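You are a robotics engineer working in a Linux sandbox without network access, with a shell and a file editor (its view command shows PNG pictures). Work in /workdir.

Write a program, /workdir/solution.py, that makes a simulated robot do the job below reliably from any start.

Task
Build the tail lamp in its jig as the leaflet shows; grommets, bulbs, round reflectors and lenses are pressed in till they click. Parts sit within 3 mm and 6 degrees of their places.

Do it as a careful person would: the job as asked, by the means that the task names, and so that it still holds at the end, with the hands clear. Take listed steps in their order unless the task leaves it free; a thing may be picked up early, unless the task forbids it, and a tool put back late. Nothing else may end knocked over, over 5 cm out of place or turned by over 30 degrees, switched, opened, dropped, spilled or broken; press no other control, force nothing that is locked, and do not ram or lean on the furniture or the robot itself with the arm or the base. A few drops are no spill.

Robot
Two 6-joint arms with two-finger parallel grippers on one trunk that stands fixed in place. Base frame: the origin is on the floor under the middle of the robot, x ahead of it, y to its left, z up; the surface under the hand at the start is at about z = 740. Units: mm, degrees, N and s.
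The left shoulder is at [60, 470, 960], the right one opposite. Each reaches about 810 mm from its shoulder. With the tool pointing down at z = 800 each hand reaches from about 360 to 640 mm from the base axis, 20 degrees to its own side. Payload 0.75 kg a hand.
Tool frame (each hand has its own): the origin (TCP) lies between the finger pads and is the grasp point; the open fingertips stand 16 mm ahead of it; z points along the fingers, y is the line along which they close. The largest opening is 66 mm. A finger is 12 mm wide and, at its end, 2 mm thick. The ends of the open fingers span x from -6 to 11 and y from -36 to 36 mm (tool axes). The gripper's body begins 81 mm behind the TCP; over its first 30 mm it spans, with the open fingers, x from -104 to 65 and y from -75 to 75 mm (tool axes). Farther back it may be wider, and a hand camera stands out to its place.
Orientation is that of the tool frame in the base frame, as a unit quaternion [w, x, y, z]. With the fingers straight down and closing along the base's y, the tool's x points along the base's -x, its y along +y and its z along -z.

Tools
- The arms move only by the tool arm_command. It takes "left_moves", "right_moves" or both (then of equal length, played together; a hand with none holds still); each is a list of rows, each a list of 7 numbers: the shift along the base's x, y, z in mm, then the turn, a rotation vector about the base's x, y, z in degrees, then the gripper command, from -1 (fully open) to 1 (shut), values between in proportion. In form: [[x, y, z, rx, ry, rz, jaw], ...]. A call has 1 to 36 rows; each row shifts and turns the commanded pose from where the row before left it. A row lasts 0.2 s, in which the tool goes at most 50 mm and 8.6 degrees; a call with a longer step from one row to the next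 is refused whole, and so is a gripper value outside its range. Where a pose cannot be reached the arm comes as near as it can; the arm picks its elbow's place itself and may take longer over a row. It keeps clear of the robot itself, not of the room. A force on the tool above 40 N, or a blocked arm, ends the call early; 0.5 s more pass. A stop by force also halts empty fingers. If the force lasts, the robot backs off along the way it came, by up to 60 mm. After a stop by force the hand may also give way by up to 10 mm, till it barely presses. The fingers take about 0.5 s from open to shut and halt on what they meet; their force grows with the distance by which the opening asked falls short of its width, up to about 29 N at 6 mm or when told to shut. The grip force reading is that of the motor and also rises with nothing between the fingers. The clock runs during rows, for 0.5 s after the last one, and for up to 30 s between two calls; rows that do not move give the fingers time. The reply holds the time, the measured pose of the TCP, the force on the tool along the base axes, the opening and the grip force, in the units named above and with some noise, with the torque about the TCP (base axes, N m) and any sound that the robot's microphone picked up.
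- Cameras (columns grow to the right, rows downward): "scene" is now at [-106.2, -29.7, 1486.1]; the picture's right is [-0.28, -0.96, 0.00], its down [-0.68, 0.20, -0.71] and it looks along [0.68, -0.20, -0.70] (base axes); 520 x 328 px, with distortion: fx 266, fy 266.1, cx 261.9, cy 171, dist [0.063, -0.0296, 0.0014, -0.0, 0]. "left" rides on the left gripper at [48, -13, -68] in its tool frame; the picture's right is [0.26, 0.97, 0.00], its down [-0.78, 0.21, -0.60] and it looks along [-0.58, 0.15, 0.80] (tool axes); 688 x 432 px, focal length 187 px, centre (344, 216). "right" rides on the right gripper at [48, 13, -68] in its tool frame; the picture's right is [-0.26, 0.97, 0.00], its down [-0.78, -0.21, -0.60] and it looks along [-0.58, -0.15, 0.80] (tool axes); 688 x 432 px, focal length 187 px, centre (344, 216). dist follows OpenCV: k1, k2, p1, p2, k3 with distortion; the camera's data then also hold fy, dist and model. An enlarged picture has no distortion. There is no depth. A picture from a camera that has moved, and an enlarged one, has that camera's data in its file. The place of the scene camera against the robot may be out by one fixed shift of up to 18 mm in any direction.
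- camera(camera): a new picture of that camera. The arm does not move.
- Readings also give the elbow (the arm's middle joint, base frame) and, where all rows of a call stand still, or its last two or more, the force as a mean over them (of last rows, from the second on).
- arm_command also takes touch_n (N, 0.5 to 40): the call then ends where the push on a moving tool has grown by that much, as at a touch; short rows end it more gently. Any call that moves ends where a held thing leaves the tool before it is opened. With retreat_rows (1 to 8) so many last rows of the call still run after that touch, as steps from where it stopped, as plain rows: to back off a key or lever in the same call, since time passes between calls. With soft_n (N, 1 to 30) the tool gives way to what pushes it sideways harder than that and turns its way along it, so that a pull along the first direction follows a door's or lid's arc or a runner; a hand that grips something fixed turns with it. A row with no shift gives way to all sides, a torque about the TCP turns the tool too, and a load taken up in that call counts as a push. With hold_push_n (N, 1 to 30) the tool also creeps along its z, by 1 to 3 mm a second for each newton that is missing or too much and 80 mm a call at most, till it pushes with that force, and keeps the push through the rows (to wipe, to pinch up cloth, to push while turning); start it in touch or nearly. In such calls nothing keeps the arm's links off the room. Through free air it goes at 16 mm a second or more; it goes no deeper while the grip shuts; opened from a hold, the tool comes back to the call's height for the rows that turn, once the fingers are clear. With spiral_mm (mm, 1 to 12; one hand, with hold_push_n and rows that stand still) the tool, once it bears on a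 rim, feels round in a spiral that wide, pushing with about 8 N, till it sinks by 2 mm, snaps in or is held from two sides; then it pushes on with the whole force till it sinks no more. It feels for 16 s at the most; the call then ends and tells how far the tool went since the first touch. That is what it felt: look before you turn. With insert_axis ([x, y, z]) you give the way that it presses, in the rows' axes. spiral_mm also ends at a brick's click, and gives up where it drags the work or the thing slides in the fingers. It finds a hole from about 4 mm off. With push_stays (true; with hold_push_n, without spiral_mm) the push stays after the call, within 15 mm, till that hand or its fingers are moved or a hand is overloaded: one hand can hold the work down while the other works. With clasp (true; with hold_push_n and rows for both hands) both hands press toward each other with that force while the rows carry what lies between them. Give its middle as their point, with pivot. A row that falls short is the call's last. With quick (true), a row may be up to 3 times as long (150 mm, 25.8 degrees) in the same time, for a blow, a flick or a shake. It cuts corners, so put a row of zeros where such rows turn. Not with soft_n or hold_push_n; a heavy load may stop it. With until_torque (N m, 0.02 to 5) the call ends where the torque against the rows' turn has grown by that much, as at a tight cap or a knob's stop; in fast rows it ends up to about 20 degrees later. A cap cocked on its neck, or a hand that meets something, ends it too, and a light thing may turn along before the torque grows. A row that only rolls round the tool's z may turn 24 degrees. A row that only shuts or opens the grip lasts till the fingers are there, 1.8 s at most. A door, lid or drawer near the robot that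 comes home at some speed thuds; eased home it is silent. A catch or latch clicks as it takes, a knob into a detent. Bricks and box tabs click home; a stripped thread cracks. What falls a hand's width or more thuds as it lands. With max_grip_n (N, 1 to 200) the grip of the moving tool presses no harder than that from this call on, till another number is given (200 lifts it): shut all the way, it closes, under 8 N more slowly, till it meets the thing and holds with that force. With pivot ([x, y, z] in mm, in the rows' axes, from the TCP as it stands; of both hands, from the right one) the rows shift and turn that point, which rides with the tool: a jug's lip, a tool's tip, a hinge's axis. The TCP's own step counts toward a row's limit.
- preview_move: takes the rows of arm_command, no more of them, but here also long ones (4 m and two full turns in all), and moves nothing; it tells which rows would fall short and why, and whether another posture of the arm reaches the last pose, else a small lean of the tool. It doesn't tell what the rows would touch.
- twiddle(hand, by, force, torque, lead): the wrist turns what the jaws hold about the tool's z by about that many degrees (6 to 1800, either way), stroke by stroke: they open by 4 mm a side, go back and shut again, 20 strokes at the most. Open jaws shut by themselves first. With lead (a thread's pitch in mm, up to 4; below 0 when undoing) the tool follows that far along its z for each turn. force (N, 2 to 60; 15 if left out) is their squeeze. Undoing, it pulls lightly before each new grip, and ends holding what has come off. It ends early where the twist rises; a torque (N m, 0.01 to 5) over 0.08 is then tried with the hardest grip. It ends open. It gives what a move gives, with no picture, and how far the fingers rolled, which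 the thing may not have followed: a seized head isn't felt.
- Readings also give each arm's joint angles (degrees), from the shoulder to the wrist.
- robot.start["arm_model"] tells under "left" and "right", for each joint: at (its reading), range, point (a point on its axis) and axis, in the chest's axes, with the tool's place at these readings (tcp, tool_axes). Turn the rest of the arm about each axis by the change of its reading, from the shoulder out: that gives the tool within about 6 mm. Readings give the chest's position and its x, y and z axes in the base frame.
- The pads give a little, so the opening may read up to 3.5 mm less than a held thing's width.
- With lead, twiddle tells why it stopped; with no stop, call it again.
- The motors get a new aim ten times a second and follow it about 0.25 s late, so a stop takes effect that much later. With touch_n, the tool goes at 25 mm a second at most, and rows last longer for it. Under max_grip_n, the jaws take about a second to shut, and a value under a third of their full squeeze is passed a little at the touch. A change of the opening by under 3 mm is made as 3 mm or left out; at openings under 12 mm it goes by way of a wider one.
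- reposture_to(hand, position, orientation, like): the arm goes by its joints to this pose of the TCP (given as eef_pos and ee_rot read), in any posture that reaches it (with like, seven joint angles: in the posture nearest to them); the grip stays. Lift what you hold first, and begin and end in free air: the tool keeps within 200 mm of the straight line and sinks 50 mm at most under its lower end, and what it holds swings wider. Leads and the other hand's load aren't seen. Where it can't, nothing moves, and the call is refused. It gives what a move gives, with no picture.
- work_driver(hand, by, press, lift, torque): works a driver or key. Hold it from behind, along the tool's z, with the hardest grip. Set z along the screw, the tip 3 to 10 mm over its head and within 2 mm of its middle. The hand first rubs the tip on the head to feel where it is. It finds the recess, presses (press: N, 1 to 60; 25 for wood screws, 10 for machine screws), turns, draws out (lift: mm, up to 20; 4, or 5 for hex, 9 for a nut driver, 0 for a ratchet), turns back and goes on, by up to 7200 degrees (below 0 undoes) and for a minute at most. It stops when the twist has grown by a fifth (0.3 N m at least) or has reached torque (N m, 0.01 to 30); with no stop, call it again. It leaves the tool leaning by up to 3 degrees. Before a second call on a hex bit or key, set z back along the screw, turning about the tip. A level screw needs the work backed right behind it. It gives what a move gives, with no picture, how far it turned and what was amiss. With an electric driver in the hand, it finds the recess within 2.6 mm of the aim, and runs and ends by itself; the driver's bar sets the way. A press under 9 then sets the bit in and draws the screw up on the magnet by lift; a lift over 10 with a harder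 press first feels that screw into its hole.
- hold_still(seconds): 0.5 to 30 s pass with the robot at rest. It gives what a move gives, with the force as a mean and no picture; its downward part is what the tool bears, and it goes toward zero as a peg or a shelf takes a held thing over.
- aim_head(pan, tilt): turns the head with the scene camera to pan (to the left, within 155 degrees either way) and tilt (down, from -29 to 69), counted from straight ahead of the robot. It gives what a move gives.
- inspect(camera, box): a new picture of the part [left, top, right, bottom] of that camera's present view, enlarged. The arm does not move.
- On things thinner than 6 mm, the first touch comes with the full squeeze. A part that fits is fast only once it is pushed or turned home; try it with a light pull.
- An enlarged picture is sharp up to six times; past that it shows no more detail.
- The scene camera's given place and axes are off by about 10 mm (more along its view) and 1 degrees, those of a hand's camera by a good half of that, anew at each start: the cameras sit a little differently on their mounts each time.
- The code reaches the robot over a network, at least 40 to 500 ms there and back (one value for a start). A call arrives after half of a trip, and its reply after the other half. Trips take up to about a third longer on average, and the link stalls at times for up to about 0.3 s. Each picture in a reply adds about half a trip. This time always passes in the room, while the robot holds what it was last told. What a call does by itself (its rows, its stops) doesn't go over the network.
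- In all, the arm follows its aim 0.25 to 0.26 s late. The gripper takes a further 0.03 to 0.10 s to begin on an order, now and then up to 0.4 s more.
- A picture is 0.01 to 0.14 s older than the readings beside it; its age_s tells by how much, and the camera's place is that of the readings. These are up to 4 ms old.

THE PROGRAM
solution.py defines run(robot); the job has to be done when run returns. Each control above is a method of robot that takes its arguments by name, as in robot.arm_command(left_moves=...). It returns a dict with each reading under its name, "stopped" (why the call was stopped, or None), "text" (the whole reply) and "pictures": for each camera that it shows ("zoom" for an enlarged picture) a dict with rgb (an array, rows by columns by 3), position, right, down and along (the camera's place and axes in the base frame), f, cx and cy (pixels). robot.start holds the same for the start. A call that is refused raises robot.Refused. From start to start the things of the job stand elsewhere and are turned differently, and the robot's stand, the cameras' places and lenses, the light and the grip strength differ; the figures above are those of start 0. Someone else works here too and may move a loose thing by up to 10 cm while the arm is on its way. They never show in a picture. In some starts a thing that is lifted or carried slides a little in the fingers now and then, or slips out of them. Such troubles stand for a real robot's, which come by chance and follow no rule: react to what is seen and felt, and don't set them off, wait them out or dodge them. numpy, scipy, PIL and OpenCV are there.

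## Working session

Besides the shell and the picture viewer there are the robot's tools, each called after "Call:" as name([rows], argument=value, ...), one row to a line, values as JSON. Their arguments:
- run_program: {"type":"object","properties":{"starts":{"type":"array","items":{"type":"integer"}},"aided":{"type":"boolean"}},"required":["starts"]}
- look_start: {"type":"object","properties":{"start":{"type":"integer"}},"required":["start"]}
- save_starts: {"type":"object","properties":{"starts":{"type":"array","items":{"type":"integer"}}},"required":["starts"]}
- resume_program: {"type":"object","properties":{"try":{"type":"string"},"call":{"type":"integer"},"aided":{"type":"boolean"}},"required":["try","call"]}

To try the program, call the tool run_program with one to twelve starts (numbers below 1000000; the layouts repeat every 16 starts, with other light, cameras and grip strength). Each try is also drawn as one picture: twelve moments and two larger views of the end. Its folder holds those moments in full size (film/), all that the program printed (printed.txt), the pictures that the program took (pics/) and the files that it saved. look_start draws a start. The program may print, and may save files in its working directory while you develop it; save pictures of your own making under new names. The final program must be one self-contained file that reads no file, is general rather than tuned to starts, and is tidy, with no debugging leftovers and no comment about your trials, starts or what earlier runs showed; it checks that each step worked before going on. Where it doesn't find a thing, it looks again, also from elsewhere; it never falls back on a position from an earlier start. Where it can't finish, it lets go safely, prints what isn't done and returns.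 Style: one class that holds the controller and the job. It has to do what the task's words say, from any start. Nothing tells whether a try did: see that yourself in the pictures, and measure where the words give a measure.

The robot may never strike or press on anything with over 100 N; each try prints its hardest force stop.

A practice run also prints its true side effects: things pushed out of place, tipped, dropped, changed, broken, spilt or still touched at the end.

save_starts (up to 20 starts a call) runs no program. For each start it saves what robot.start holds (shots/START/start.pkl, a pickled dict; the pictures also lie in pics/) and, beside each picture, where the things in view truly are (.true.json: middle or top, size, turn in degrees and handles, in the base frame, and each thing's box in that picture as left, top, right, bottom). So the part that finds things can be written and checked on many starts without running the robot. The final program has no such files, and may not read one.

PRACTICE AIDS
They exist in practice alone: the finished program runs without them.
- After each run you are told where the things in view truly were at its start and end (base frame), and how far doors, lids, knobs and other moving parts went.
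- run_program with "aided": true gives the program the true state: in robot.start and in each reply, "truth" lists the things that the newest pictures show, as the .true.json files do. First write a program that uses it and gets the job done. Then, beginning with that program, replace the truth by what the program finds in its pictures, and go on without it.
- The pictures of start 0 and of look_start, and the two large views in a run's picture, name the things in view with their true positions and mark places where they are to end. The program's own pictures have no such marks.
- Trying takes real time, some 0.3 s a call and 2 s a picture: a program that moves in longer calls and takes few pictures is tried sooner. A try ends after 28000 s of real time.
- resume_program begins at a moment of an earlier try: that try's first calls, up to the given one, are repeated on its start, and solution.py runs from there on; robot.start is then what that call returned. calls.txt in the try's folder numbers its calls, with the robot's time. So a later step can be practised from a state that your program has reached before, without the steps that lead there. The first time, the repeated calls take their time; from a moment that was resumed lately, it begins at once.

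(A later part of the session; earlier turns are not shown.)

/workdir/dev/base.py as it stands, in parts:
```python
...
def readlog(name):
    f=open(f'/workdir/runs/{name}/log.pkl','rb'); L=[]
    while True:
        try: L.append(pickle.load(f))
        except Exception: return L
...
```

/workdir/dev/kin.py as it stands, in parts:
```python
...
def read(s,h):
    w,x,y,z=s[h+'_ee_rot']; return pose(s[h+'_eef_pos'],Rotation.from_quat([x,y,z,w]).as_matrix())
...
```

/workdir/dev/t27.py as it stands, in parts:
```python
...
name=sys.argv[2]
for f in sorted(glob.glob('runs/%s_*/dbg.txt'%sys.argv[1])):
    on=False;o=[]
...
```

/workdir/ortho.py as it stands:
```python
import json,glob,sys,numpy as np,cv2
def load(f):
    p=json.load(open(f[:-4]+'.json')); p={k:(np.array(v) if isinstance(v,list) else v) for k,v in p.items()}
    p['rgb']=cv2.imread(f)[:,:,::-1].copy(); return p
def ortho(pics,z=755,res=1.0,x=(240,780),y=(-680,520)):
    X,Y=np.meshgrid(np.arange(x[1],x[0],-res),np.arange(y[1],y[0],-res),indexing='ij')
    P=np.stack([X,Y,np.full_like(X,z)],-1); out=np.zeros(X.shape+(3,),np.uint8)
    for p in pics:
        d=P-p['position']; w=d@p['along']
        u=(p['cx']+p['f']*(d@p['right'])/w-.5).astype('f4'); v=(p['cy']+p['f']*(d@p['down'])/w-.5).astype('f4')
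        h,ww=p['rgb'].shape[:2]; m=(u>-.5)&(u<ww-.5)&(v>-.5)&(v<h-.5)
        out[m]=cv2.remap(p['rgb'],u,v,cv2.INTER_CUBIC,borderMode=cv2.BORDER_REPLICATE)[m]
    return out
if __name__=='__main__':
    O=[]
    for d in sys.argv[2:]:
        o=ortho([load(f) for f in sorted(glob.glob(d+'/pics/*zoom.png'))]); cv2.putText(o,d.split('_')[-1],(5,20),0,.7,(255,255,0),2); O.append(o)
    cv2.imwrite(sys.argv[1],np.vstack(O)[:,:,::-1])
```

```bash
cd /workdir && sed -n 1,260p src/g_job.py
```

```text
    # ------------------------------------------------------------ looking round

    def survey(self):
        """Takes the hands out of the way and finds everything on the bench."""
        for arm in self.arms.values():
            if not arm.parked:
                self.park(arm)
        if not self.head.aimed:
            self.reply = self.robot.aim_head(pan=0, tilt=52)
        tiles = [self.enlarge((u, v)) for v in (-0.135, 0.135) for u in (-0.57, -0.155, 0.26, 0.675)]
        if not self.head.aimed:
            self.head.T, self.head.aimed = self.camera_pose(tiles[0]), True
        self.take_stock(make_view(self.head, *stitch(tiles)))

    def viewpoints(self, arm, target, azimuth, distance, stances):
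        """Tool poses, with their costs, that have the hand's camera that far from a point and looking at it.

        A stance is the tool's tilt with the slope at which the camera looks down.
        """
        relief, options = self.relief(), []
        for swing in (0, -30, 30, -60, 60, -100, 100, -140, 140):
            for tilt, slope in stances:
                heading = turn(z=azimuth + swing)
                eye = apply(pose(target) @ heading @ turn(y=slope), [-distance, 0, 0])
                T = pose(eye) @ heading @ turn(y=180 - tilt) @ pose(-arm.camera.T[:3, 3])
                while inverse(arm.hand, T)[2] < 42:
                    T[:2, 3] -= 10 * unit(T[:2, 3] - SHOULDER[arm.hand][:2])
                cost = (strain(arm.hand, T, self.wall) + self.crowding(relief, shift(z=-10) @ T[None], 66)[0]
                        + (swing / 70) ** 2 + slope / 50 + norm(apply(T, arm.camera.T[:3, 3]) - eye) / 60)
                options += [(cost, T)] * int(np.isfinite(cost))
        return options

    def view_from(self, arm, options, opening=66):
        if not options:
            raise Setback(f'the {arm.hand} hand finds no place to look from')
        self.travel(arm, min(options, key=lambda option: option[0])[1], opening)

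    def orient(self, view, *but):
        """Places a hand's picture by the large things that it shows."""
        eye = inv(self.world(view.camera))
        shown = [(len(outline(view, thing.model.shape, eye @ self.world(thing))[0]), thing)
                 for thing in self.known(*but) if thing.model.radius > 100 and thing.parent is not view.camera.parent]
        return [thing for count, thing in sorted(shown, key=lambda item: -item[0])[:2]
                if count > 100 and self.observe(view, thing)]

    def calibrate(self, arm):
        """Learns where the hand's camera sits by the fingers, and the arm's errors by the things on the bench."""
        landmark = self.housing if arm.hand == 'left' else self.trays[0]
        for thing, swing, tilt, opening in ((self.jig, 0, 15, 66), (landmark, 30, 0, 24), (self.jig, -35, 30, 66),
                                            (landmark, -30, 25, 66), (self.jig, 40, 10, 66)):
            target = self.middle(thing if thing.found else self.jig)
            azimuth = bearing(target - SHOULDER[arm.hand]) + swing
            self.view_from(arm, self.viewpoints(arm, target, azimuth, 230, [(tilt, 50), (0, 70)]), opening)
            if swing in (0, 30):
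                fingers = kind(finger_shape(self.opening(arm))[:2])
                view = self.look(arm, apply(self.tool(arm), [4, 0, 0]), 25 + opening / 4)
                fit = self.sighting(view, arm.tool, fingers)
                if fit.score > 0.35:
                    self.fuse(arm.camera, arm.tool, fit.T, fit.information)
            self.orient(self.look(arm))

    def loose(self, name):
        return [part for part in self.known() if part.name == name and not part.seat]

    def seek(self, name):
        """Looks for a missing part with the head camera, then from above with the hands' cameras."""
        self.survey()
        spots = [np.array([x, y, BENCH]) for x in (370, 520, 670) for y in range(-550, 551, 220)]
        home = self.middle(self.tray(name))
        for spot in sorted(spots, key=lambda point: norm(point - home)):
            if self.loose(name):
                return
            arm = self.arms['left' if spot[1] > 0 else 'right']
            self.view_from(arm, self.viewpoints(arm, spot, bearing(spot - SHOULDER[arm.hand]), 300, [(5, 75), (15, 60)]))
            self.orient(self.look(arm))
            view = self.look(arm, spot, 115)
            view.colours, view.scale = colour_maps(view.rgb), view.f / apply(inv(self.world(arm.camera)), spot)[2]
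            view.workplace = 1 - silhouette(view, [(finger_shape(66), inv(arm.camera.T))], 4)
            self.find(view, name, 0.35)
        if not self.loose(name):
            self.mirages.clear()
            raise Setback(f'no {name} is to be seen')

    def examine(self, arm, part, azimuth):
        """Looks at a loose part from the side and finds out just how it lies; an odd pose needs a second view to agree."""
        centre, options, seen = self.middle(part), [], False
        for cost, T in self.viewpoints(arm, centre, azimuth, 165 + part.model.radius / 2, [(20, 42), (5, 50), (5, 65)]):
            eye = inv(T @ arm.camera.T)
            points = apply(eye @ self.world(part), part.model.points[::7])
            covered = hidden(points, [(thing.model.shape, eye @ self.world(thing)) for thing in self.known(part)])
            masked = hidden(1.5 * points - 0.5 * points.mean(0), [(finger_shape(66), inv(arm.camera.T))])
            options.append((cost + 4 * covered.mean() + 8 * masked.mean(), T))
        for _ in range(3):
            self.view_from(arm, options)
            options = [(cost - min(norm(gap(T, self.tool(arm))), 110) / 40, T) for cost, T in options]
            view = self.look(arm, self.middle(part), part.model.radius + 25)
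            self.orient(view, part)
            if part.model.radius > 40:
                odd = self.on_lamp(part) or lean(self.world(part)) > 4
                if not seen:
                    self.loosen(part, [6, 6, 10, 6, 6, 4] if odd else [3, 3, 0, 0, 0, 2])
                if self.observe(view, part, 0.4, [6, 6, 2, 2, 2, 6]):
                    if seen or not odd:
                        return
                    seen = True
            else:
                view.colours, T = colour_maps(view.rgb), self.relative(arm.camera, part)[0]
                self.unexplained(view, part.model.colour, part)
                fit = self.recognise(view, part, project(view, apply(T, part.model.shape[0].centre)))
                known = self.judge(view, part, self.world(part), self.surroundings(view, part, T))
                if seen and known.merit > fit.merit - 0.08 and self.observe(view, part, 0.35, [1, 1, 4, 4, 4, 4]):
                    return self.respin(view, part)
                fit = max(fit, known, key=lambda option: option.merit)
                if fit.score > 0.35 and fit.merit > 0.3:
                    seen, upright = True, max(lean(fit.world), lean(self.world(part))) < 8
                    self.adopt(view, part, fit)
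                    if upright and fit.score > 0.5 and fit.rough < 2:
                        return
        if not seen or (part.model.radius < 40 and part.fit.merit < 0.4):
            self.miss(part)

    def miss(self, thing):
        self.mirages.append((thing.name, self.middle(thing)))
        thing.found = False
        raise Setback(f'the {thing.name} is not where it was seen')

    # ------------------------------------------------------------ handling

    def holds(self, arm):
        return -5.7 < self.opening(arm) - arm.width < 3

    def seize(self, plan):
        """Comes down on a thing till the open fingers stand round it, and shuts them."""
        arm, thing = plan.arm, plan.part

        def above(height):
            T = self.world(thing) @ plan.grasp
            return pose(height * unit(UP - T[2, 1] * T[:3, 1])) @ T

        top = apply(self.world(thing), thing.model.points)[:, 2].max() - apply(above(0), PINCH)[2]
        self.travel(arm, above(top + 28), 66)
        self.loosen(thing, [0.5, 0.5, 0, 0, 0, 0.5])
        view = self.look(arm, self.middle(thing), thing.model.radius + 10)
        if not self.observe(view, thing, 0.35, [6, 6, 1.5 * (thing is not self.jig), 0, 0, 8]):
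            self.miss(thing)
        hold = above(0)
        self.respin(view, thing)
        plan.grasp = inv(self.world(thing)) @ hold
        arm.jaw, arm.width = min(plan.width + 9, 66), plan.width
        for _ in range(2):
            self.settle(arm, above(top + 9), 2, 3)
            if norm(self.settle(arm, above(0), 1.4, 4, weights=(0.8, 1.4, 1))) < 4:
                return self.grip(arm, 0, 16 if thing.name == 'grommet' else 200)
        raise Setback(f'the fingers did not get round the {thing.name}')

    def take(self, plan):
        """Grips a part and checks by their opening that the fingers have it; they centre it between them."""
        arm, part, hold = plan.arm, plan.part, apply(plan.grasp, PINCH)
        self.seize(plan)
        arm.held, arm.origin, part.votes = part, self.world(part), 0.6 * part.votes
        self.attach(part, arm.tool)
        if not self.holds(arm):
            raise Setback(f'the fingers did not close on the {part.name}')
        self.loosen(part, [0.7, 1.5, 0.5, 3, 2, 3], self.tool(arm) @ pose(PINCH))
        across = np.r_[part.T[1, :3], np.radians(np.cross(hold, part.T[1, :3]))] / 0.25
        self.fuse(arm.tool, part, shift(y=-0.15 - apply(part.T, hold)[1]) @ part.T, np.outer(across, across))

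    def is_latched(self, arm, seat):
        """Tries a gripped part with a light pull: if it is latched, the housing comes up with it."""
        start, spot = self.tool(arm), self.world(seat)[:3, 3]
        self.observe(self.look(arm, spot, 70), self.housing)
        self.settle(arm, shift(z=6) @ start, 1.5, 3)
        view, before, spot = self.look(arm, spot, 70), self.covariance.copy(), self.world(seat)[:3, 3]
        self.loosen(self.housing, [0, 0, 4, 2, 2, 0], pose(spot))
        lifted, self.covariance = self.world(arm.camera) @ self.sighting(view, self.housing).T @ seat.T, before
        latched = lifted[2, 3] - spot[2] > (self.tool(arm)[2, 3] - start[2, 3]) / 2 - 0.5
        if latched:
            self.push(arm, start, -4 * UP)
            self.loosen(self.housing, [0.7, 0.7, 0.3, 0.2, 0.2, 0.4])
        return latched

    def lift(self, arm, height=30):
        self.glide(arm, shift(z=height) @ self.tool(arm), rest=0)

    def let_go(self, arm, parent=None, height=38):
        """Opens the fingers a little and draws them up and away."""
        part, arm.held = arm.held, None
        part.model = KINDS[part.name]
        self.ease(arm)
        self.attach(part, parent)
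        self.loosen(part, [1, 1, 2, 4, 4, 3])
        self.grip(arm, max(arm.width, self.opening(arm)) + (3 if part.name.endswith('bulb') else 6))
        self.lift(arm, height)

    def sight(self, arm, seat=None):
        """Measures the held part and its seat, or else the things round it, in one picture."""
        part, pads = arm.held, self.tool(arm) @ pose(PINCH)
        if not self.holds(arm):
            raise Setback(f'the {part.name} has slipped out')
        if part.name == 'grommet':
            part.model = squashed(KINDS[part.name], part.T[1, :3], self.opening(arm) + 1.25)
        aim = (self.middle(part) + self.world(seat or part)[:3, 3]) / 2
        view = self.look(arm, aim, part.model.radius + 22)
        self.loosen(part, [0.3, 0.1, 0.3, 0.5, 2, 0.5], pads)
        if not any(self.observe(view, part, 0.3, [4 * k, 0.5, 4 * k, 3, 12 * k, 3], pads) for k in (1, 2.5)):
            raise Setback(f'the {part.name} has turned in the fingers')
        if seat:
            self.loosen(seat.parent, [0.3, 0.3, 0, 0, 0, 0.15])
            view.placed = self.observe(view, seat.parent, 0.3, [4, 4, 0.5, 0, 0, 2])
            if part is self.housing:
                overhead = self.glance(self.middle(part))
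                view.placed |= self.observe(overhead, self.jig, 0.25)
                self.observe(overhead, part, 0.25)
        else:
            self.orient(view)
        return view

    def put_down(self, arm, places):
        """Sets the held part down gently at the best of these places."""
        part, (W, like) = arm.held, self.release_pose(arm, places)

        def over(height):
            return shift(z=height) @ W @ like @ inv(part.T)

        self.travel(arm, over(22))
        with suppress(Setback):
            self.sight(arm)
        self.settle(arm, over(3), 2, 2)
        self.push(arm, over(0), -2 * UP)
        self.let_go(arm)

    def slide_jig(self, plan):
        """Grips the jig, bears half of its weight and draws it over the bench, as hard as it takes."""
        arm, pull, done = plan.arm, 0, 0
        self.seize(plan)
        start = self.world(self.jig)
        grasp, way = inv(start) @ self.tool(arm), gap(start, plan.goal)
        length = norm(way * (1, 1, 0, 0, 0, 2))

        def place():
            heading = turn(z=bearing(self.tool(arm)[:, 1]) - bearing(grasp[:, 1]))
            return shift(*(self.pinch(arm) - apply(heading @ grasp, PINCH))[:2], BENCH) @ heading

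        for _ in range(45):
            if done > length - 4 or not self.holds(arm):
                break
            force = pull * start[:3, :3] @ way[:3] / length + 15 * UP
            if not self.push(arm, nudge(start, way * min(1, (done + 8) / length)) @ grasp, force):
                break
            before, done = done, gap(start, place()) @ (way * (1, 1, 0, 0, 0, 4)) / length
            pull = np.clip(pull + 1.5 - (done - before) / 5, 0, 24)
        self.assume(self.jig, place(), [6, 6, 0.2, 0.05, 0.05, 4])
        self.ease(arm)
        self.grip(arm, plan.width + 14)
        self.lift(arm, 80)
        if not self.observe(self.look(arm), self.jig) or done < length - 20:
            raise Setback('the jig did not slide to its place')

    # ------------------------------------------------------------ fitting
```

```bash
cd /workdir && sed -n 261,510p src/g_job.py; cat dev/harness.py dev/full.py mk.sh
```

```text
    def offset(self, part, seat):
        """The shift of a part from its seat, and the least turn that would bring it there."""
        S, W = self.world(seat), self.world(part)
        D = inv(S) @ W
        angle = norm(rotvec(likenesses(part.model) @ D), axis=1).min() if part.model.symmetry else lean(D)
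        return W[:3, 3] - S[:3, 3], angle

    def insert(self, arm, seat):
        """Feels the held part into its seat, trying round it and twisting where it meets the rim, and pushes it down."""
        part, how, (_, like) = arm.held, HANDLING[seat.name], self.release_pose(arm, [self.world(seat)])
        twists = np.arange(5 if part.name.endswith('bulb') else 1 + bool(part.model.symmetry)) * 160 / part.model.radius

        def over(height, aside=(0, 0), twist=0):
            return shift(*aside, height) @ self.world(seat) @ turn(z=twist) @ like @ inv(part.T)

        def height():
            return self.offset(part, seat)[0][2]

        def enters(aside, twist):
            self.push(arm, over(height() - 1, aside, twist), -7 * UP)
            return self.clicked or height() < how.entry - 2.2

        self.travel(arm, over(how.entry + 22))
        view = self.sight(arm, seat)
        if not view.placed and len(part.tried) == 1:
            raise Setback(f'the {seat.parent.name} is not where it was seen')
        self.respin(view, part)
        like = self.release_pose(arm, [self.world(seat)])[1]
        if norm(rotvec(inv(over(0)) @ self.tool(arm))) > 25:
            self.travel(arm, over(how.entry + 22))
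        for attempt, aside in enumerate(SEEK):
            if attempt % 2 == 0:
                self.settle(arm, over(how.entry + 6), 2, 2, part.T[:3, 3])
                self.sight(arm, seat)
            self.settle(arm, over(how.entry + 3, aside), 1, 4, part.T[:3, 3])
            self.glide(arm, over(how.entry - 3, aside), 2.5)
            self.push(arm, over(height() - 1, aside), -4 * UP)
            twist = next((twist for twist in twists * (-1) ** attempt if enters(aside, twist)), None)
            if twist is None:
                self.ease(arm)
                continue
            if part.name.endswith('bulb'):
                part.T, twist = part.T @ turn(z=-twist), 0
            aside = self.offset(part, seat)[0][:2] / 2
            for force in range(10, 1 + (how.push if lean(self.tool(arm)) > 152 else min(how.push, 10)), 4):
                if self.clicked or not self.push(arm, over(height(), aside, twist / 2), -force * UP):
                    break
            if self.clicked:
                return
            self.ease(arm)
            self.sight(arm, seat)
            if height() < how.entry - 2.2 and self.is_started(part, seat):
                return
        raise Setback(f'the {part.name} does not go in')

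    def press(self, part):
        """Presses on a part's top with the fingertips, harder and harder till it clicks or is down."""
        how, top = HANDLING[part.name], apply(self.world(part), part.model.height * UP)
        stances = [(turn(z=azimuth) @ turn(y=180 - tilt), np.array([4 + np.clip(tilt / 2, -5, 5), 0, 16]))
                   for azimuth in range(0, 360, 10) for tilt in range(-10, 46, 5)]
        tools = np.array([pose(top + 6 * UP) @ heading @ pose(-tip) for heading, tip in stances])
        costs = self.pose_costs(self.relief(part), tools, how.tips, 9) + ((180 - lean(tools)) / 15) ** 2
        costs += [norm(rotvec(inv(self.tool(arm)) @ tools), axis=1) / 60 + 4 * arm.parked for arm in self.arms.values()]
        hand, best = np.unravel_index(costs.argmin(), costs.shape)
        arm, (heading, tip) = self.arms[HANDS[hand]], stances[best]

        def over(z):
            return shift(*top[:2], z) @ heading @ pose(-tip)

        if np.isinf(costs.min()):
            raise Setback(f'no hand can press on the {part.name}')
        self.travel(arm, over(top[2] + 15), how.tips)
        self.grip(arm, how.tips)
        self.observe(self.look(arm, top, 60), self.housing)
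        top = apply(self.world(part), part.model.height * UP)
        self.settle(arm, over(top[2] + 5), 1.2, 4, tip)
        self.push(arm, over(top[2]), -4 * UP)
        for force in (10, 16, 22, 26, 30, 34) if how.clicks else (8, 12, 14):
            if self.clicked or not self.push(arm, over(apply(self.tool(arm), tip)[2]), -force * UP):
                break
        self.ease(arm)
        self.lift(arm, 25)
        return arm

    def is_started(self, part, seat):
        """Whether a part stands in its seat straight enough to be pressed home."""
        shifted, turned = self.offset(part, seat)
        depth = HANDLING[part.name].entry - shifted[2]
        return depth > 0 and norm(shifted[:2]) < (6 if depth > 4.5 else 3.2) and turned < 330 / part.model.radius

    def is_home(self, part, seat):
        shifted, turned = self.offset(part, seat)
        return norm(shifted) < 2.5 and turned < min(6, 250 / part.model.radius)

    def fit(self, arm, seat):
        """Puts the held part into its seat, presses it till it clicks and looks whether it is home."""
        part, how, self.clicked = arm.held, HANDLING[seat.name], False
        part.tried.append(seat)
        self.insert(arm, seat)
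        self.let_go(arm, seat.parent, 30)
        try:
            for presses in range(3):
                view = self.look(arm, self.middle(part), part.model.radius + 30)
                self.observe(view, seat.parent, 0.3, [3, 3, 2, 1, 1, 2] * (seat.parent is self.housing))
                self.assume(part, seat.T, [0.5, 0.5, 3, 1.5, 1.5, 1], seat.parent)
                seen = self.observe(view, part, 0.3, [3, 3, 4, 10, 10, 3])
                if self.clicked if how.clicks else seen and self.is_home(part, seat):
                    return self.record(part, seat)
                if presses == 2 or not (seen and how.tips and self.is_started(part, seat)):
                    raise Setback(f'the {part.name} is not home')
                arm = self.press(part)
        finally:
            if not part.seat:
                self.attach(part, None)

    def record(self, part, seat):
        """Notes a part as fitted; should the housing have left its place meanwhile, that is to be done again."""
        part.seat, seat.part, nest = seat, part, self.seats[0]
        self.attach(part, seat.parent)
        if HANDLING[part.name].clicks:
            self.assume(part, seat.T, np.full(6, 0.3), seat.parent)
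        if norm(self.offset(self.housing, nest)[0]) > 4:
            self.housing.seat = nest.part = None
            self.attach(self.housing, None)

    # ------------------------------------------------------------ the job

    def handle(self, plan, seats):
        """Looks closely at a part, takes it, and fits it or puts it down elsewhere."""
        part, centre = plan.part, self.middle(plan.part)
        if np.isfinite(plan.cost):
            self.examine(plan.arm, part, bearing((self.world(part) @ plan.grasp)[:, 1]) - 90)
        else:
            hand = 'left' if centre[1] > 0 else 'right'
            self.examine(self.arms[hand], part, bearing(centre - SHOULDER[hand]))
        under = next((seat for seat in seats if norm(self.offset(part, seat)[0]) < 7), None)
        if under and not HANDLING[part.name].clicks and self.is_home(part, under):
            return self.record(part, under)
        plan = self.plan(part, seats)
        if np.isinf(plan.cost):
            raise Setback(f'there is no way to take the {part.name}')
        self.take(plan)
        if under and HANDLING[part.name].clicks and self.is_latched(plan.arm, under):
            self.let_go(plan.arm, self.housing)
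            return self.record(part, under)
        self.lift(plan.arm)
        if part.name.endswith('bulb'):
            self.respin(self.sight(plan.arm), part)
        if plan.stop is None:
            self.fit(plan.arm, plan.seat)
        else:
            self.put_down(plan.arm, [plan.stop])

    def open_seats(self):
        """The empty seats of the leaflet's first unfinished step."""
        empty = [seat for seat in self.seats if not seat.part]
        return [seat for seat in empty if seat.name == empty[0].name]

    def advance(self):
        """Handles the part that is easiest to bring to one of the open seats."""
        seats = self.open_seats()
        if not self.loose(seats[0].name):
            self.seek(seats[0].name)
        plans = [self.plan(part, seats) for part in self.loose(seats[0].name)]
        self.handle(min(plans, key=lambda plan: plan.cost - 50 * self.on_lamp(plan.part)), seats)

    def clear_hands(self):
        """After a setback: sets down what a hand still holds and draws the hands up."""
        for arm in self.arms.values():
            part = arm.held
            if part and self.holds(arm):
                with suppress(Setback):
                    self.lift(arm)
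                    rests = part.model.rests
                    tilts = {*HANDLING[part.name].stops, rests[abs(rests - lean(arm.origin)).argmin()]}
                    self.put_down(arm, self.resting_places(self.relief(part), part, tilts) or [arm.origin])
            with suppress(Setback):
                if arm.held:
                    self.let_go(arm)
                    part.found = False
                elif not arm.parked:
                    self.lift(arm)

    def persist(self, step, done, tries):
        """Repeats a step till it is done, with a fresh look after every setback; tells whether it got done."""
        look = False
        for _ in range(tries):
            if done():
                break
            try:
                if look:
                    self.survey()
                look = False
                step()
            except Setback as trouble:
                print(f'Trying again: {trouble}.')
                self.clear_hands()
                look = True
        return done()

    def prepare(self):
        """Finds the things and learns the arms' errors."""
        if not self.jig.found:
            self.survey()
        if not self.jig.found:
            raise Setback('the jig is not to be seen')
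        for arm in self.arms.values():
            if not arm.calibrated:
                self.calibrate(arm)
                arm.calibrated = True
        self.map_bench()

    def place_jig(self):
        """Brings the jig within easy reach of both arms, after moving what lies in its way."""
        plan = self.plan_slide()
        if not plan:
            self.jig_placed = True
        elif plan.in_way:
            cv2.fillConvexPoly(self.lane, cv2.convexHull((plan.track - GRID).reshape(-1, 2)[:, ::-1].astype('i4')), 1)
            self.lane = cv2.dilate(self.lane, disc(15))
            self.handle(self.plan(plan.in_way[0], []), [])
        else:
            self.slide_jig(plan)

    def build(self):
        """Goes through the leaflet's steps in their order."""
        if self.persist(self.prepare, lambda: all(arm.calibrated for arm in self.arms.values()), 4):
            self.persist(self.place_jig, lambda: self.jig_placed, 6)
            self.lane[:] = 0
            for count in range(len(self.seats)):
                if not self.persist(self.advance, lambda: sum(bool(seat.part) for seat in self.seats) > count, 12):
                    break
        for arm in self.arms.values():
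            with suppress(Setback):
                if not arm.parked:
                    self.park(arm)
        undone = [seat.name for seat in self.seats if not seat.part]
        print('Not fitted: ' + ', '.join(undone) if undone else 'The tail lamp is built.')


def run(robot):
    LampBuilder(robot).build()


# ======================= dev harness
import pickle, time, sys, traceback, os, glob
np.set_printoptions(precision=1, suppress=True, linewidth=200)
NAMES = {'lamp jig': 'jig', 'lamp housing': 'housing', 'reflector bowl': 'bowl', 'steel collar': 'collar', 'round reflector': 'reflector', 'rubber grommet': 'grommet'}
LOG = open('dbg.txt', 'w')
def say(*a): print(*a, file=LOG, flush=True)
TMAX, SMAX = 2600, 7
class Quit(Exception): pass
class Recorder:
    def __init__(s, robot): s.r = robot; s.start = robot.start; s.n = 0; s.truth = robot.start.get('truth'); s.f = open('log.pkl', 'wb'); s.put('start', {}, robot.start); s.clock = robot.start.get('clock', 0)
    def put(s, name, k, a):
        a = dict(a); a['pictures'] = {k: dict(p, rgb=None) for k, p in (a.get('pictures') or {}).items()}; pickle.dump((name, k, a), s.f); s.f.flush()
    def __getattr__(s, name):
        def call(**k):
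            a = getattr(s.r, name)(**k); s.n += 1; s.put(name, k, a); s.truth = a.get('truth') or s.truth; s.clock = a.get('clock', s.clock)
            if a.get('stopped') or a.get('heard') not in (None, 'snap'): say('!!', s.n, a.get('stopped'), a.get('heard'))
            return a
        return call
def overlay(view, items, name, crop=True):
    img = (255 * (view.rgb / 255) ** .75).astype('u1')
    for (shape, T, blk), col in zip(items, [(255, 0, 0), (0, 255, 0), (0, 255, 255)]):
        P, _, _ = outline(view, shape, T, blk, step=4); uv = (project(view, apply(T, P)) + .5).astype(int); img[uv[:, 1], uv[:, 0]] = col
    os.makedirs('o', exist_ok=True); cv2.putText(img, name, (4, 14), 0, .5, (255, 255, 0), 1); cv2.imwrite('o/' + name.split()[0] + '.jpg', img[:, :, ::-1], [1, 93])
class Dev(LampBuilder):
    def sighting(self, view, frame, model=None):
        T, H = self.relative(view.camera, frame); fit = super().sighting(view, frame, model); n = getattr(frame, 'name', 'fingers')
        around = (lambda _: []) if model else self.surroundings(view, frame, T); model = model or frame.model
        if view.size[0] < 1000:
            say('  see', self.robot.n, n, 'sc %.2f' % fit.score, 'innov', gap(T, fit.T), 'sd', np.sqrt(np.diag(H @ self.covariance @ H.T)))
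            overlay(view, [(model.shape, T, around(T)), (model.shape, fit.T, around(fit.T))], '%04d_%s%s %.2f' % (self.robot.n, n.replace(' ', ''), 'W' * os.path.exists('o/%04d_%s.jpg' % (self.robot.n, n.replace(' ', ''))), fit.score))
        return fit
    def surprise(self, r, H):
        s = super().surprise(r, H)
        if s > 15: say('  NIS%.0f' % s)
        return s
    def recognise(self, view, thing, pixel):
        fit = super().recognise(view, thing, pixel)
        if view.camera is not self.head:
            T = self.relative(view.camera, thing)[0]; say('  rec', self.robot.n, thing.name, 'sc %.2f m %.2f' % (fit.score, fit.merit), 'lean %.0f' % lean(fit.world), 'moved', apply(fit.world, thing.model.centre) - self.middle(thing))
            overlay(view, [(thing.model.shape, T, []), (thing.model.shape, fit.T, [])], '%04d_R%s %.2f' % (self.robot.n, thing.name.replace(' ', ''), fit.score))
        return fit
    def take_stock(self, view):
        super().take_stock(view); eye = inv(self.world(self.head)); img = view.rgb.copy()
        B = [(x.model.shape, eye @ self.world(x)) for x in self.known()]
        for k, (m, T) in enumerate(B):
            P, _, _ = outline(view, m, T, B[:k] + B[k + 1:], step=1.5); uv = (project(view, apply(T, P)) + .5).astype(int); img[uv[:, 1], uv[:, 0]] = [(0, 255, 0), (0, 255, 255), (255, 0, 255), (255, 255, 0)][k % 4]
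        os.makedirs('o', exist_ok=True); cv2.imwrite('o/%04d_survey.jpg' % self.robot.n, img[:, :, ::-1], [1, 93]); say('survey', self.robot.n, 'missing', [x.name for x in self.things if not x.found])
    def advance(self):
        self.save()
        if self.robot.clock > TMAX or getattr(self, 'setbacks', 0) > SMAX: raise Quit()
        super().advance()
    def place_jig(self):
        self.save(); super().place_jig()
    def slide_jig(self, p):
        say('SLIDE', p.arm.hand, self.world(self.jig)[:2, 3], round(bearing(self.world(self.jig)[:, 0])), '->', p.goal[:2, 3], round(bearing(p.goal[:, 0]))); super().slide_jig(p); say('SLID', self.world(self.jig)[:2, 3], round(bearing(self.world(self.jig)[:, 0])))
    def respin(self, view, part):
        T = part.T; super().respin(view, part)
        if part.name.endswith('bulb') and view.camera is not self.head: say('  spin', self.robot.n, '%.0f' % ((gap(T, part.T)[5] + 90) % 180 - 90), 'margin %.1f' % (part.votes[0] - part.votes[5:56].max()), self.err(part).split(']')[-1])
    def is_latched(self, arm, seat):
        r = super().is_latched(arm, seat); say('TUG', self.robot.n, r); return r
    def plan(self, part, seats):
        p = self.last = super().plan(part, seats); return p
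    def examine(self, arm, part, azimuth):
        say('EXAM', part.name, self.middle(part).round(), 'lean %.0f cost %.1f' % (lean(self.world(part)), self.last.cost), arm.hand); super().examine(arm, part, azimuth); say('  ', self.err(part))
    def take(self, p):
        arm, part, grasp = p.arm, p.part, p.grasp; T = self.world(part) @ grasp
        say('TAKE', part.name, arm.hand, 'w%.0f cost %.1f gtilt %.0f slant %.0f' % (p.width, p.cost, np.degrees(np.arctan2(-grasp[2, 0], -grasp[2, 2])), 180 - lean(T)), 'seat', p.seat and p.seat.T[:2, 3], 'stop', None if p.stop is None else (p.stop[:3, 3].round(), round(lean(p.stop))))
        super().take(p)
    def grip(self, arm, opening, force=200):
        super().grip(arm, opening, force)
        if opening == 0: say('  grip', self.robot.n, self.opening(arm), self.reply[arm.hand + '_gripper_force'])
    def fit(self, arm, seat):
        self.cur = arm.held, seat; self.curseat = seat; t = self.robot.clock; self.tries = 0
        try: super().fit(arm, seat); say('DONE', seat.name, 'tries', self.tries, 'C' * self.clicked, 't=%.0f' % self.robot.clock, self.offset(seat.part, seat)[0], self.err(seat.part))
        finally: self.cur = None
    def press(self, part):
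        d, a = self.offset(part, self.curseat); say('PRESS', self.robot.n, d, '%.1f' % a); self.cur = None; arm = super().press(part); say('  slant %.0f' % (180 - lean(self.tool(arm))), arm.hand); return arm
    def push(self, arm, T, force, rows=3):
        cur = getattr(self, 'cur', None)
        r = super().push(arm, T, force, rows); d, a = self.offset(*cur) if cur else (self.pinch(arm), 0)
        say('  F%.0f' % norm(force), self.robot.n, d, '%.1f' % a, np.round(self.reply[arm.hand + '_ft_force']), self.opening(arm), 'C' * self.clicked); return r
    def glide(self, arm, T, speed=10, rest=1):
        cur = getattr(self, 'cur', None) if speed == 2.5 else None
        if cur: self.tries += 1; say('  hover', self.robot.n, self.offset(*cur)[0])
        r = super().glide(arm, T, speed, rest)
        if cur: d, a = self.offset(*cur); say('  F0', self.robot.n, d, '%.1f' % a, np.round(self.reply[arm.hand + '_ft_force']), self.opening(arm), 'C' * self.clicked)
        return r
    def settle(self, arm, T, *a, **k):
        n = self.robot.n; m = super().settle(arm, T, *a, **k); say('  set', self.robot.n, self.robot.n - n, m); return m
    def sight(self, arm, seat=None):
        T = arm.held.T; v = super().sight(arm, seat); say('  inhand', self.robot.n, gap(T @ shift(z=HANDLING[arm.held.name].low), arm.held.T @ shift(z=HANDLING[arm.held.name].low))); return v
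    def clear_hands(self):
        say('SETBACK', self.robot.n, sys.exc_info()[1]); self.setbacks = getattr(self, 'setbacks', 0) + 1; super().clear_hands()
    def err(self, thing):
        c = [t for t in self.robot.truth or [] if NAMES.get(t['name'], t['name']) == thing.name]
        if not c: return '?'
        t = min(c, key=lambda t: norm(self.middle(thing) - t['centre'])); W = self.world(thing)
        return 'e%s %stilt %.0f/%s' % (self.middle(thing) - t['centre'], 'yaw %.0f/%.0f ' % (bearing(W[:, 0]) % 180, t.get('yaw') % 180) if thing.model.symmetry else '', lean(W), t.get('tilt'))
    def save(self):
        d = dict(self.__dict__); d.pop('robot'); d.pop('grasps'); d.pop('last', 0); d['reply'] = {k: x for k, x in self.reply.items() if k != 'pictures'}
        os.makedirs('st', exist_ok=True); pickle.dump(d, open('st/%d.pkl' % self.robot.n, 'wb')); say('STATE', self.robot.n, 't=%.0f' % self.robot.clock)
    @classmethod
    def load(cls, r, name, n):
        b = cls.__new__(cls); b.__dict__.update(pickle.load(open(f'/workdir/runs/{name}/st/{n}.pkl', 'rb'))); b.robot = r; r.n = n
        b.grasps = {name: grasps(name) for name in HANDLING}
        for t in b.things: t.model = KINDS[t.name]
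        return b
    def state(self, arm, tag=''):
        h = arm.hand; say(' ', tag, self.robot.n, 'pinch', self.pinch(arm), 'F', self.reply[h + '_ft_force'], 'open', self.opening(arm), self.reply[h + '_gripper_force'])
    def snap(self, arm, point, radius=45):
        self.glance(point)
def run(robot):
    r = Recorder(robot)
    try: main(r)
    except Quit: say('END quit')
    except Exception: traceback.print_exc(file=sys.stdout); traceback.print_exc(file=LOG)
def main(r):
    b=Dev(r); b.build(); b.save(); b.snap(None,b.middle(b.housing)); import resource; u=resource.getrusage(0); say('END cpu %.0f rss %d'%(u.ru_utime,u.ru_maxrss/1e3))
#!/bin/bash
cd /workdir; if [ -n "$1" ]; then cat src/*.py dev/harness.py "$@" > solution.py; else cat src/*.py > solution.py; fi; python3 -m py_compile solution.py; wc -l solution.py
```

```bash
cd /workdir && grep -H TUG runs/0*/dbg.txt | sed 's/runs\///; s/\/dbg.txt//' | tr '\n' ';' ; echo; grep -h '^!!' runs/02[0-9]*/dbg.txt | cut -d' ' -f3- | sed 's/[0-9.]\+/N/g' | sort | uniq -c | sort -rn | head -20; cat dev/base.py; cat dev/t26.py
```

```text
026_start32:TUG 842 False;026_start32:TUG 908 False;026_start32:TUG 975 False;026_start42:TUG 760 False;027_start38:TUG 808 False;027_start40:TUG 831 True;027_start40:TUG 919 False;027_start40:TUG 992 False;027_start40:TUG 1065 False;027_start40:TUG 1137 False;027_start40:TUG 1209 False;027_start40:TUG 1280 False;027_start44:TUG 774 False;027_start46:TUG 778 False;
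     20 stopped in row N (right hand): the force on the tool passed its limit at N N (the readings are from after the stop); the commanded pose is now the measured one None
      3 stopped in row N (left hand): the held thing left the tool; the commanded pose is now the measured one None
      2 stopped in row N (right hand): the held thing left the tool; the commanded pose is now the measured one None
      1 stopped in row N (right hand): the arm was blocked; the commanded pose is now the measured one None
      1 stopped in row N (right hand): the arm was blocked (hand on something outside); the commanded pose is now the measured one None
      1 stopped in row N (right hand): the arm was blocked (forearm on something outside); the commanded pose is now the measured one None
      1 stopped in row N (left hand): the force on the tool passed its limit at N N (the readings are from after the stop); the commanded pose is now the measured one None
      1 None thud, thud
      1 None pop
import sys,glob,json,pickle,time,os
os.environ.setdefault('OMP_NUM_THREADS','1'); os.environ.setdefault('OPENBLAS_NUM_THREADS','1')
open('/tmp/_sol%d.py'%os.getpid(),'w').write(SRC:=''.join(open(f).read() for f in sorted(glob.glob('/workdir/src/*.py'))))
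exec(compile(SRC,'/tmp/_sol%d.py'%os.getpid(),'exec'))
sys.path.insert(0,'/workdir')
from ortho import load
np.set_printoptions(precision=2,suppress=True,linewidth=170)
def campose(p):
    U,_,Vt=np.linalg.svd(np.c_[p['right'],p['down'],p['along']]); return pose(p['position'],U@Vt)
def oldsurvey(i):
    d=glob.glob(f'/workdir/runs/00[567]_start{i}')[0]
    return [load(f) for f in sorted(glob.glob(d+'/pics/*zoom.png'))],pickle.load(open(d+'/truth.pkl','rb'))
def draw(view,bodies,sc=1,img=None,step=3,gamma=.75):
    img=cv2.resize((255*(view.rgb/255)**gamma).astype('u1'),None,fx=sc,fy=sc,interpolation=cv2.INTER_CUBIC) if img is None else img
    cols=[(0,255,0),(0,255,255),(255,0,255),(255,255,0)]
    for k,(m,T) in enumerate(bodies):
        P,D,_=outline(view,m,T,bodies[:k]+bodies[k+1:],step=step/sc)
        uv=((project(view,apply(T,P))+.5)*sc).astype(int); img[uv[:,1],uv[:,0]]=cols[k%4]
    return img
def sheet(I,cols,name='v/a.png',sc=1):
    I=[cv2.resize(i,None,fx=sc,fy=sc,interpolation=cv2.INTER_AREA) for i in I]
    h=max(i.shape[0] for i in I); w=max(i.shape[1] for i in I); M=np.zeros((-(-len(I)//cols)*h,cols*w,3),'u1')
    for k,i in enumerate(I): M[k//cols*h:k//cols*h+i.shape[0],k%cols*w:k%cols*w+i.shape[1]]=i
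    cv2.imwrite(name,M[:,:,::-1])
def readlog(name):
    f=open(f'/workdir/runs/{name}/log.pkl','rb'); L=[]
    while True:
        try: L.append(pickle.load(f))
        except Exception: return L
def readpose(a,h):
    w,x,y,z=a[h+'_ee_rot']; return pose(a[h+'_eef_pos'],Rotation.from_quat([x,y,z,w]).as_matrix())
def picmap(run):
    L=readlog(run); pics=sorted(glob.glob(f'/workdir/runs/{run}/pics/*.png'),key=lambda f:int(os.path.basename(f).split('_')[0])); need=sum(len(a['pictures']) for n,k,a in L[1:]); pics=pics[len(pics)-need:]
    return {i:pics.pop(0) for i,(n,k,a) in enumerate(L) if i and a['pictures']}
def observations(runs,pick):
    for run in runs:
        P=picmap(run)
        for d in pickle.load(open(f'/workdir/v/obs_{run}.pkl','rb')):
            d=Record(**d)
            if pick(d):
                d.view=make_view(None,cv2.imread(P[d.n])[:,:,::-1].copy(),d.f,*(d.centre+.5)); d.fingers=[(finger_shape(d.opening),inv(d.cam))]; yield d
def crop(d,T,model,r=110,img=None):
    u,v=project(d.view,apply(T,model.centre)).astype(int); I=cv2.copyMakeBorder(d.view.rgb if img is None else img,r,r,r,r,0); return I[v:v+2*r,u:u+2*r].copy()
def loadstate(run,n):
    b=LampBuilder.__new__(LampBuilder); b.__dict__.update(pickle.load(open(f'/workdir/runs/{run}/st/{n}.pkl','rb'))); b.grasps={k:grasps(k) for k in HANDLING}
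    for t in b.things: t.model=KINDS[t.name]
    return b
def viewat(b,L,P,n):
    name,k,a=L[n]; p=list(a['pictures'].values())[0]; rgb=cv2.imread(P[n])[:,:,::-1].copy()
    b.reply=next(x[2] for x in L[n::-1] if 'left_opening' in x[2]); arm=b.arms[k['camera']]
    b.follow(arm,b.camera_pose(p)@inv(MOUNT[arm.hand])); return make_view(arm.camera,rgb,p['f'],p['cx'],p['cy'])
exec(open('dev/base.py').read())
run='027_start38'; L=readlog(run); P=picmap(run); I=[]
for st,n in ((180,182),(201,203),(201,205)):
    b=loadstate(run,st); part=b.loose('grommet')[0]; view=viewat(b,L,P,n); b.orient(view,part); view.colours=colour_maps(view.rgb); T=b.relative(view.camera,part)[0]; b.unexplained(view,'dark',part)
    f=b.recognise(view,part,project(view,apply(T,part.model.centre))); ar=b.surroundings(view,part,T)
    c=apply(f.world,part.model.centre)
    for g in (f,b.judge(view,part,b.world(part),ar),b.judge(view,part,pose(c)@turn(x=180)@pose(-part.model.centre),ar)):
        E=b.world(view.camera)@g.T
        print(n,'lean %.0f sc %.2f len %.1f col %.2f spill %.2f m %.2f'%(lean(g.world),g.score,np.sqrt(g.length/(view.f/g.T[2,3])/part.model.radius/8),g.colour,g.spill,g.merit),apply(E,part.model.centre),apply(g.world,part.model.centre))
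        I.append(crop(Record(view=view),g.T,part.model,100,draw(view,[(part.model.shape,g.T)],gamma=.6)))
sheet(I,9)
```

```bash
cd /workdir && cat dev/ed.py && python3 - <<'E'
exec(open('dev/base.py').read())
for r in sorted(glob.glob('runs/02[67]_*')):
    L=readlog(r[5:]); h=[a.get('heard') for n,k,a in L if a.get('heard')]
    print(r[5:],len(h),set(h), open(r+'/dbg.txt').read().count(' C t='))
E
python3 dev/t26.py
```

```text
def sub(f,*pairs):
    f='/workdir/src/'+f+'.py' if '/' not in f else f; s=open(f).read()
    for a,b in zip(pairs[::2],pairs[1::2]):
        assert s.count(a)==1,(s.count(a),a); s=s.replace(a,b)
    open(f,'w').write(s)
def redef(f,text,name=None):
    """replace function(s) by name"""
    import re
    f='/workdir/src/'+f+'.py'; s=open(f).read(); text=text.strip('\n')
    ind=re.match(r' *',text).group(); name=name or re.search(r"def (\w+)",text).group(1)
    m=re.search(r'^(%s@staticmethod\n)?%sdef %s\(.*\n(?:(?:%s .*)?\n)*'%(ind,ind,name,ind),s,re.M); assert m,name
    tail=len(m.group())-len(m.group().rstrip('\n'))
    open(f,'w').write(s[:m.start()]+text+'\n'*tail+s[m.end():])
026_start32 10 {'snap'} 10
026_start33 11 {'snap'} 11
026_start35 4 {'snap'} 4
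026_start36 3 {'snap'} 3
026_start37 9 {'snap'} 9
026_start42 12 {'snap'} 12
026_start43 12 {'snap'} 12
026_start47 12 {'snap'} 12
027_start34 12 {'snap'} 12
027_start38 12 {'snap'} 12
027_start39 12 {'snap'} 12
027_start40 10 {'snap'} 10
027_start41 14 {'pop', 'snap'} 13
027_start44 12 {'snap'} 12
027_start45 12 {'snap'} 12
027_start46 12 {'snap'} 12
182 lean 179 sc 0.54 len 1.4 col 0.82 spill 0.40 m 0.33 [ 249.8  -345.13  748.03] [ 249.9  -345.27  748.18]
182 lean 1 sc 0.51 len 1.4 col 0.75 spill 0.36 m 0.33 [ 248.96 -344.14  739.92] [ 254.23 -350.88  748.06]
182 lean 180 sc 0.55 len 1.4 col 0.81 spill 0.40 m 0.34 [ 249.62 -344.87  747.64] [ 249.92 -345.25  748.07]
203 lean 179 sc 0.57 len 1.4 col 0.84 spill 0.37 m 0.39 [ 250.89 -342.67  748.32] [ 250.82 -342.58  748.22]
203 lean 1 sc 0.51 len 1.4 col 0.74 spill 0.34 m 0.35 [ 249.97 -341.38  740.  ] [ 254.91 -348.26  748.09]
203 lean 179 sc 0.57 len 1.4 col 0.83 spill 0.37 m 0.38 [ 250.85 -342.6   748.25] [ 250.85 -342.59  748.24]
205 lean 0 sc 0.62 len 1.5 col 0.88 spill 0.31 m 0.60 [ 250.39 -342.59  739.62] [ 253.74 -343.99  748.03]
205 lean 1 sc 0.62 len 1.5 col 0.88 spill 0.31 m 0.61 [ 250.29 -342.6   739.49] [ 253.71 -344.03  748.07]
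205 lean 179 sc 0.60 len 1.5 col 0.91 spill 0.31 m 0.51 [ 250.47 -342.62  746.63] [ 251.08 -342.87  748.09]
```

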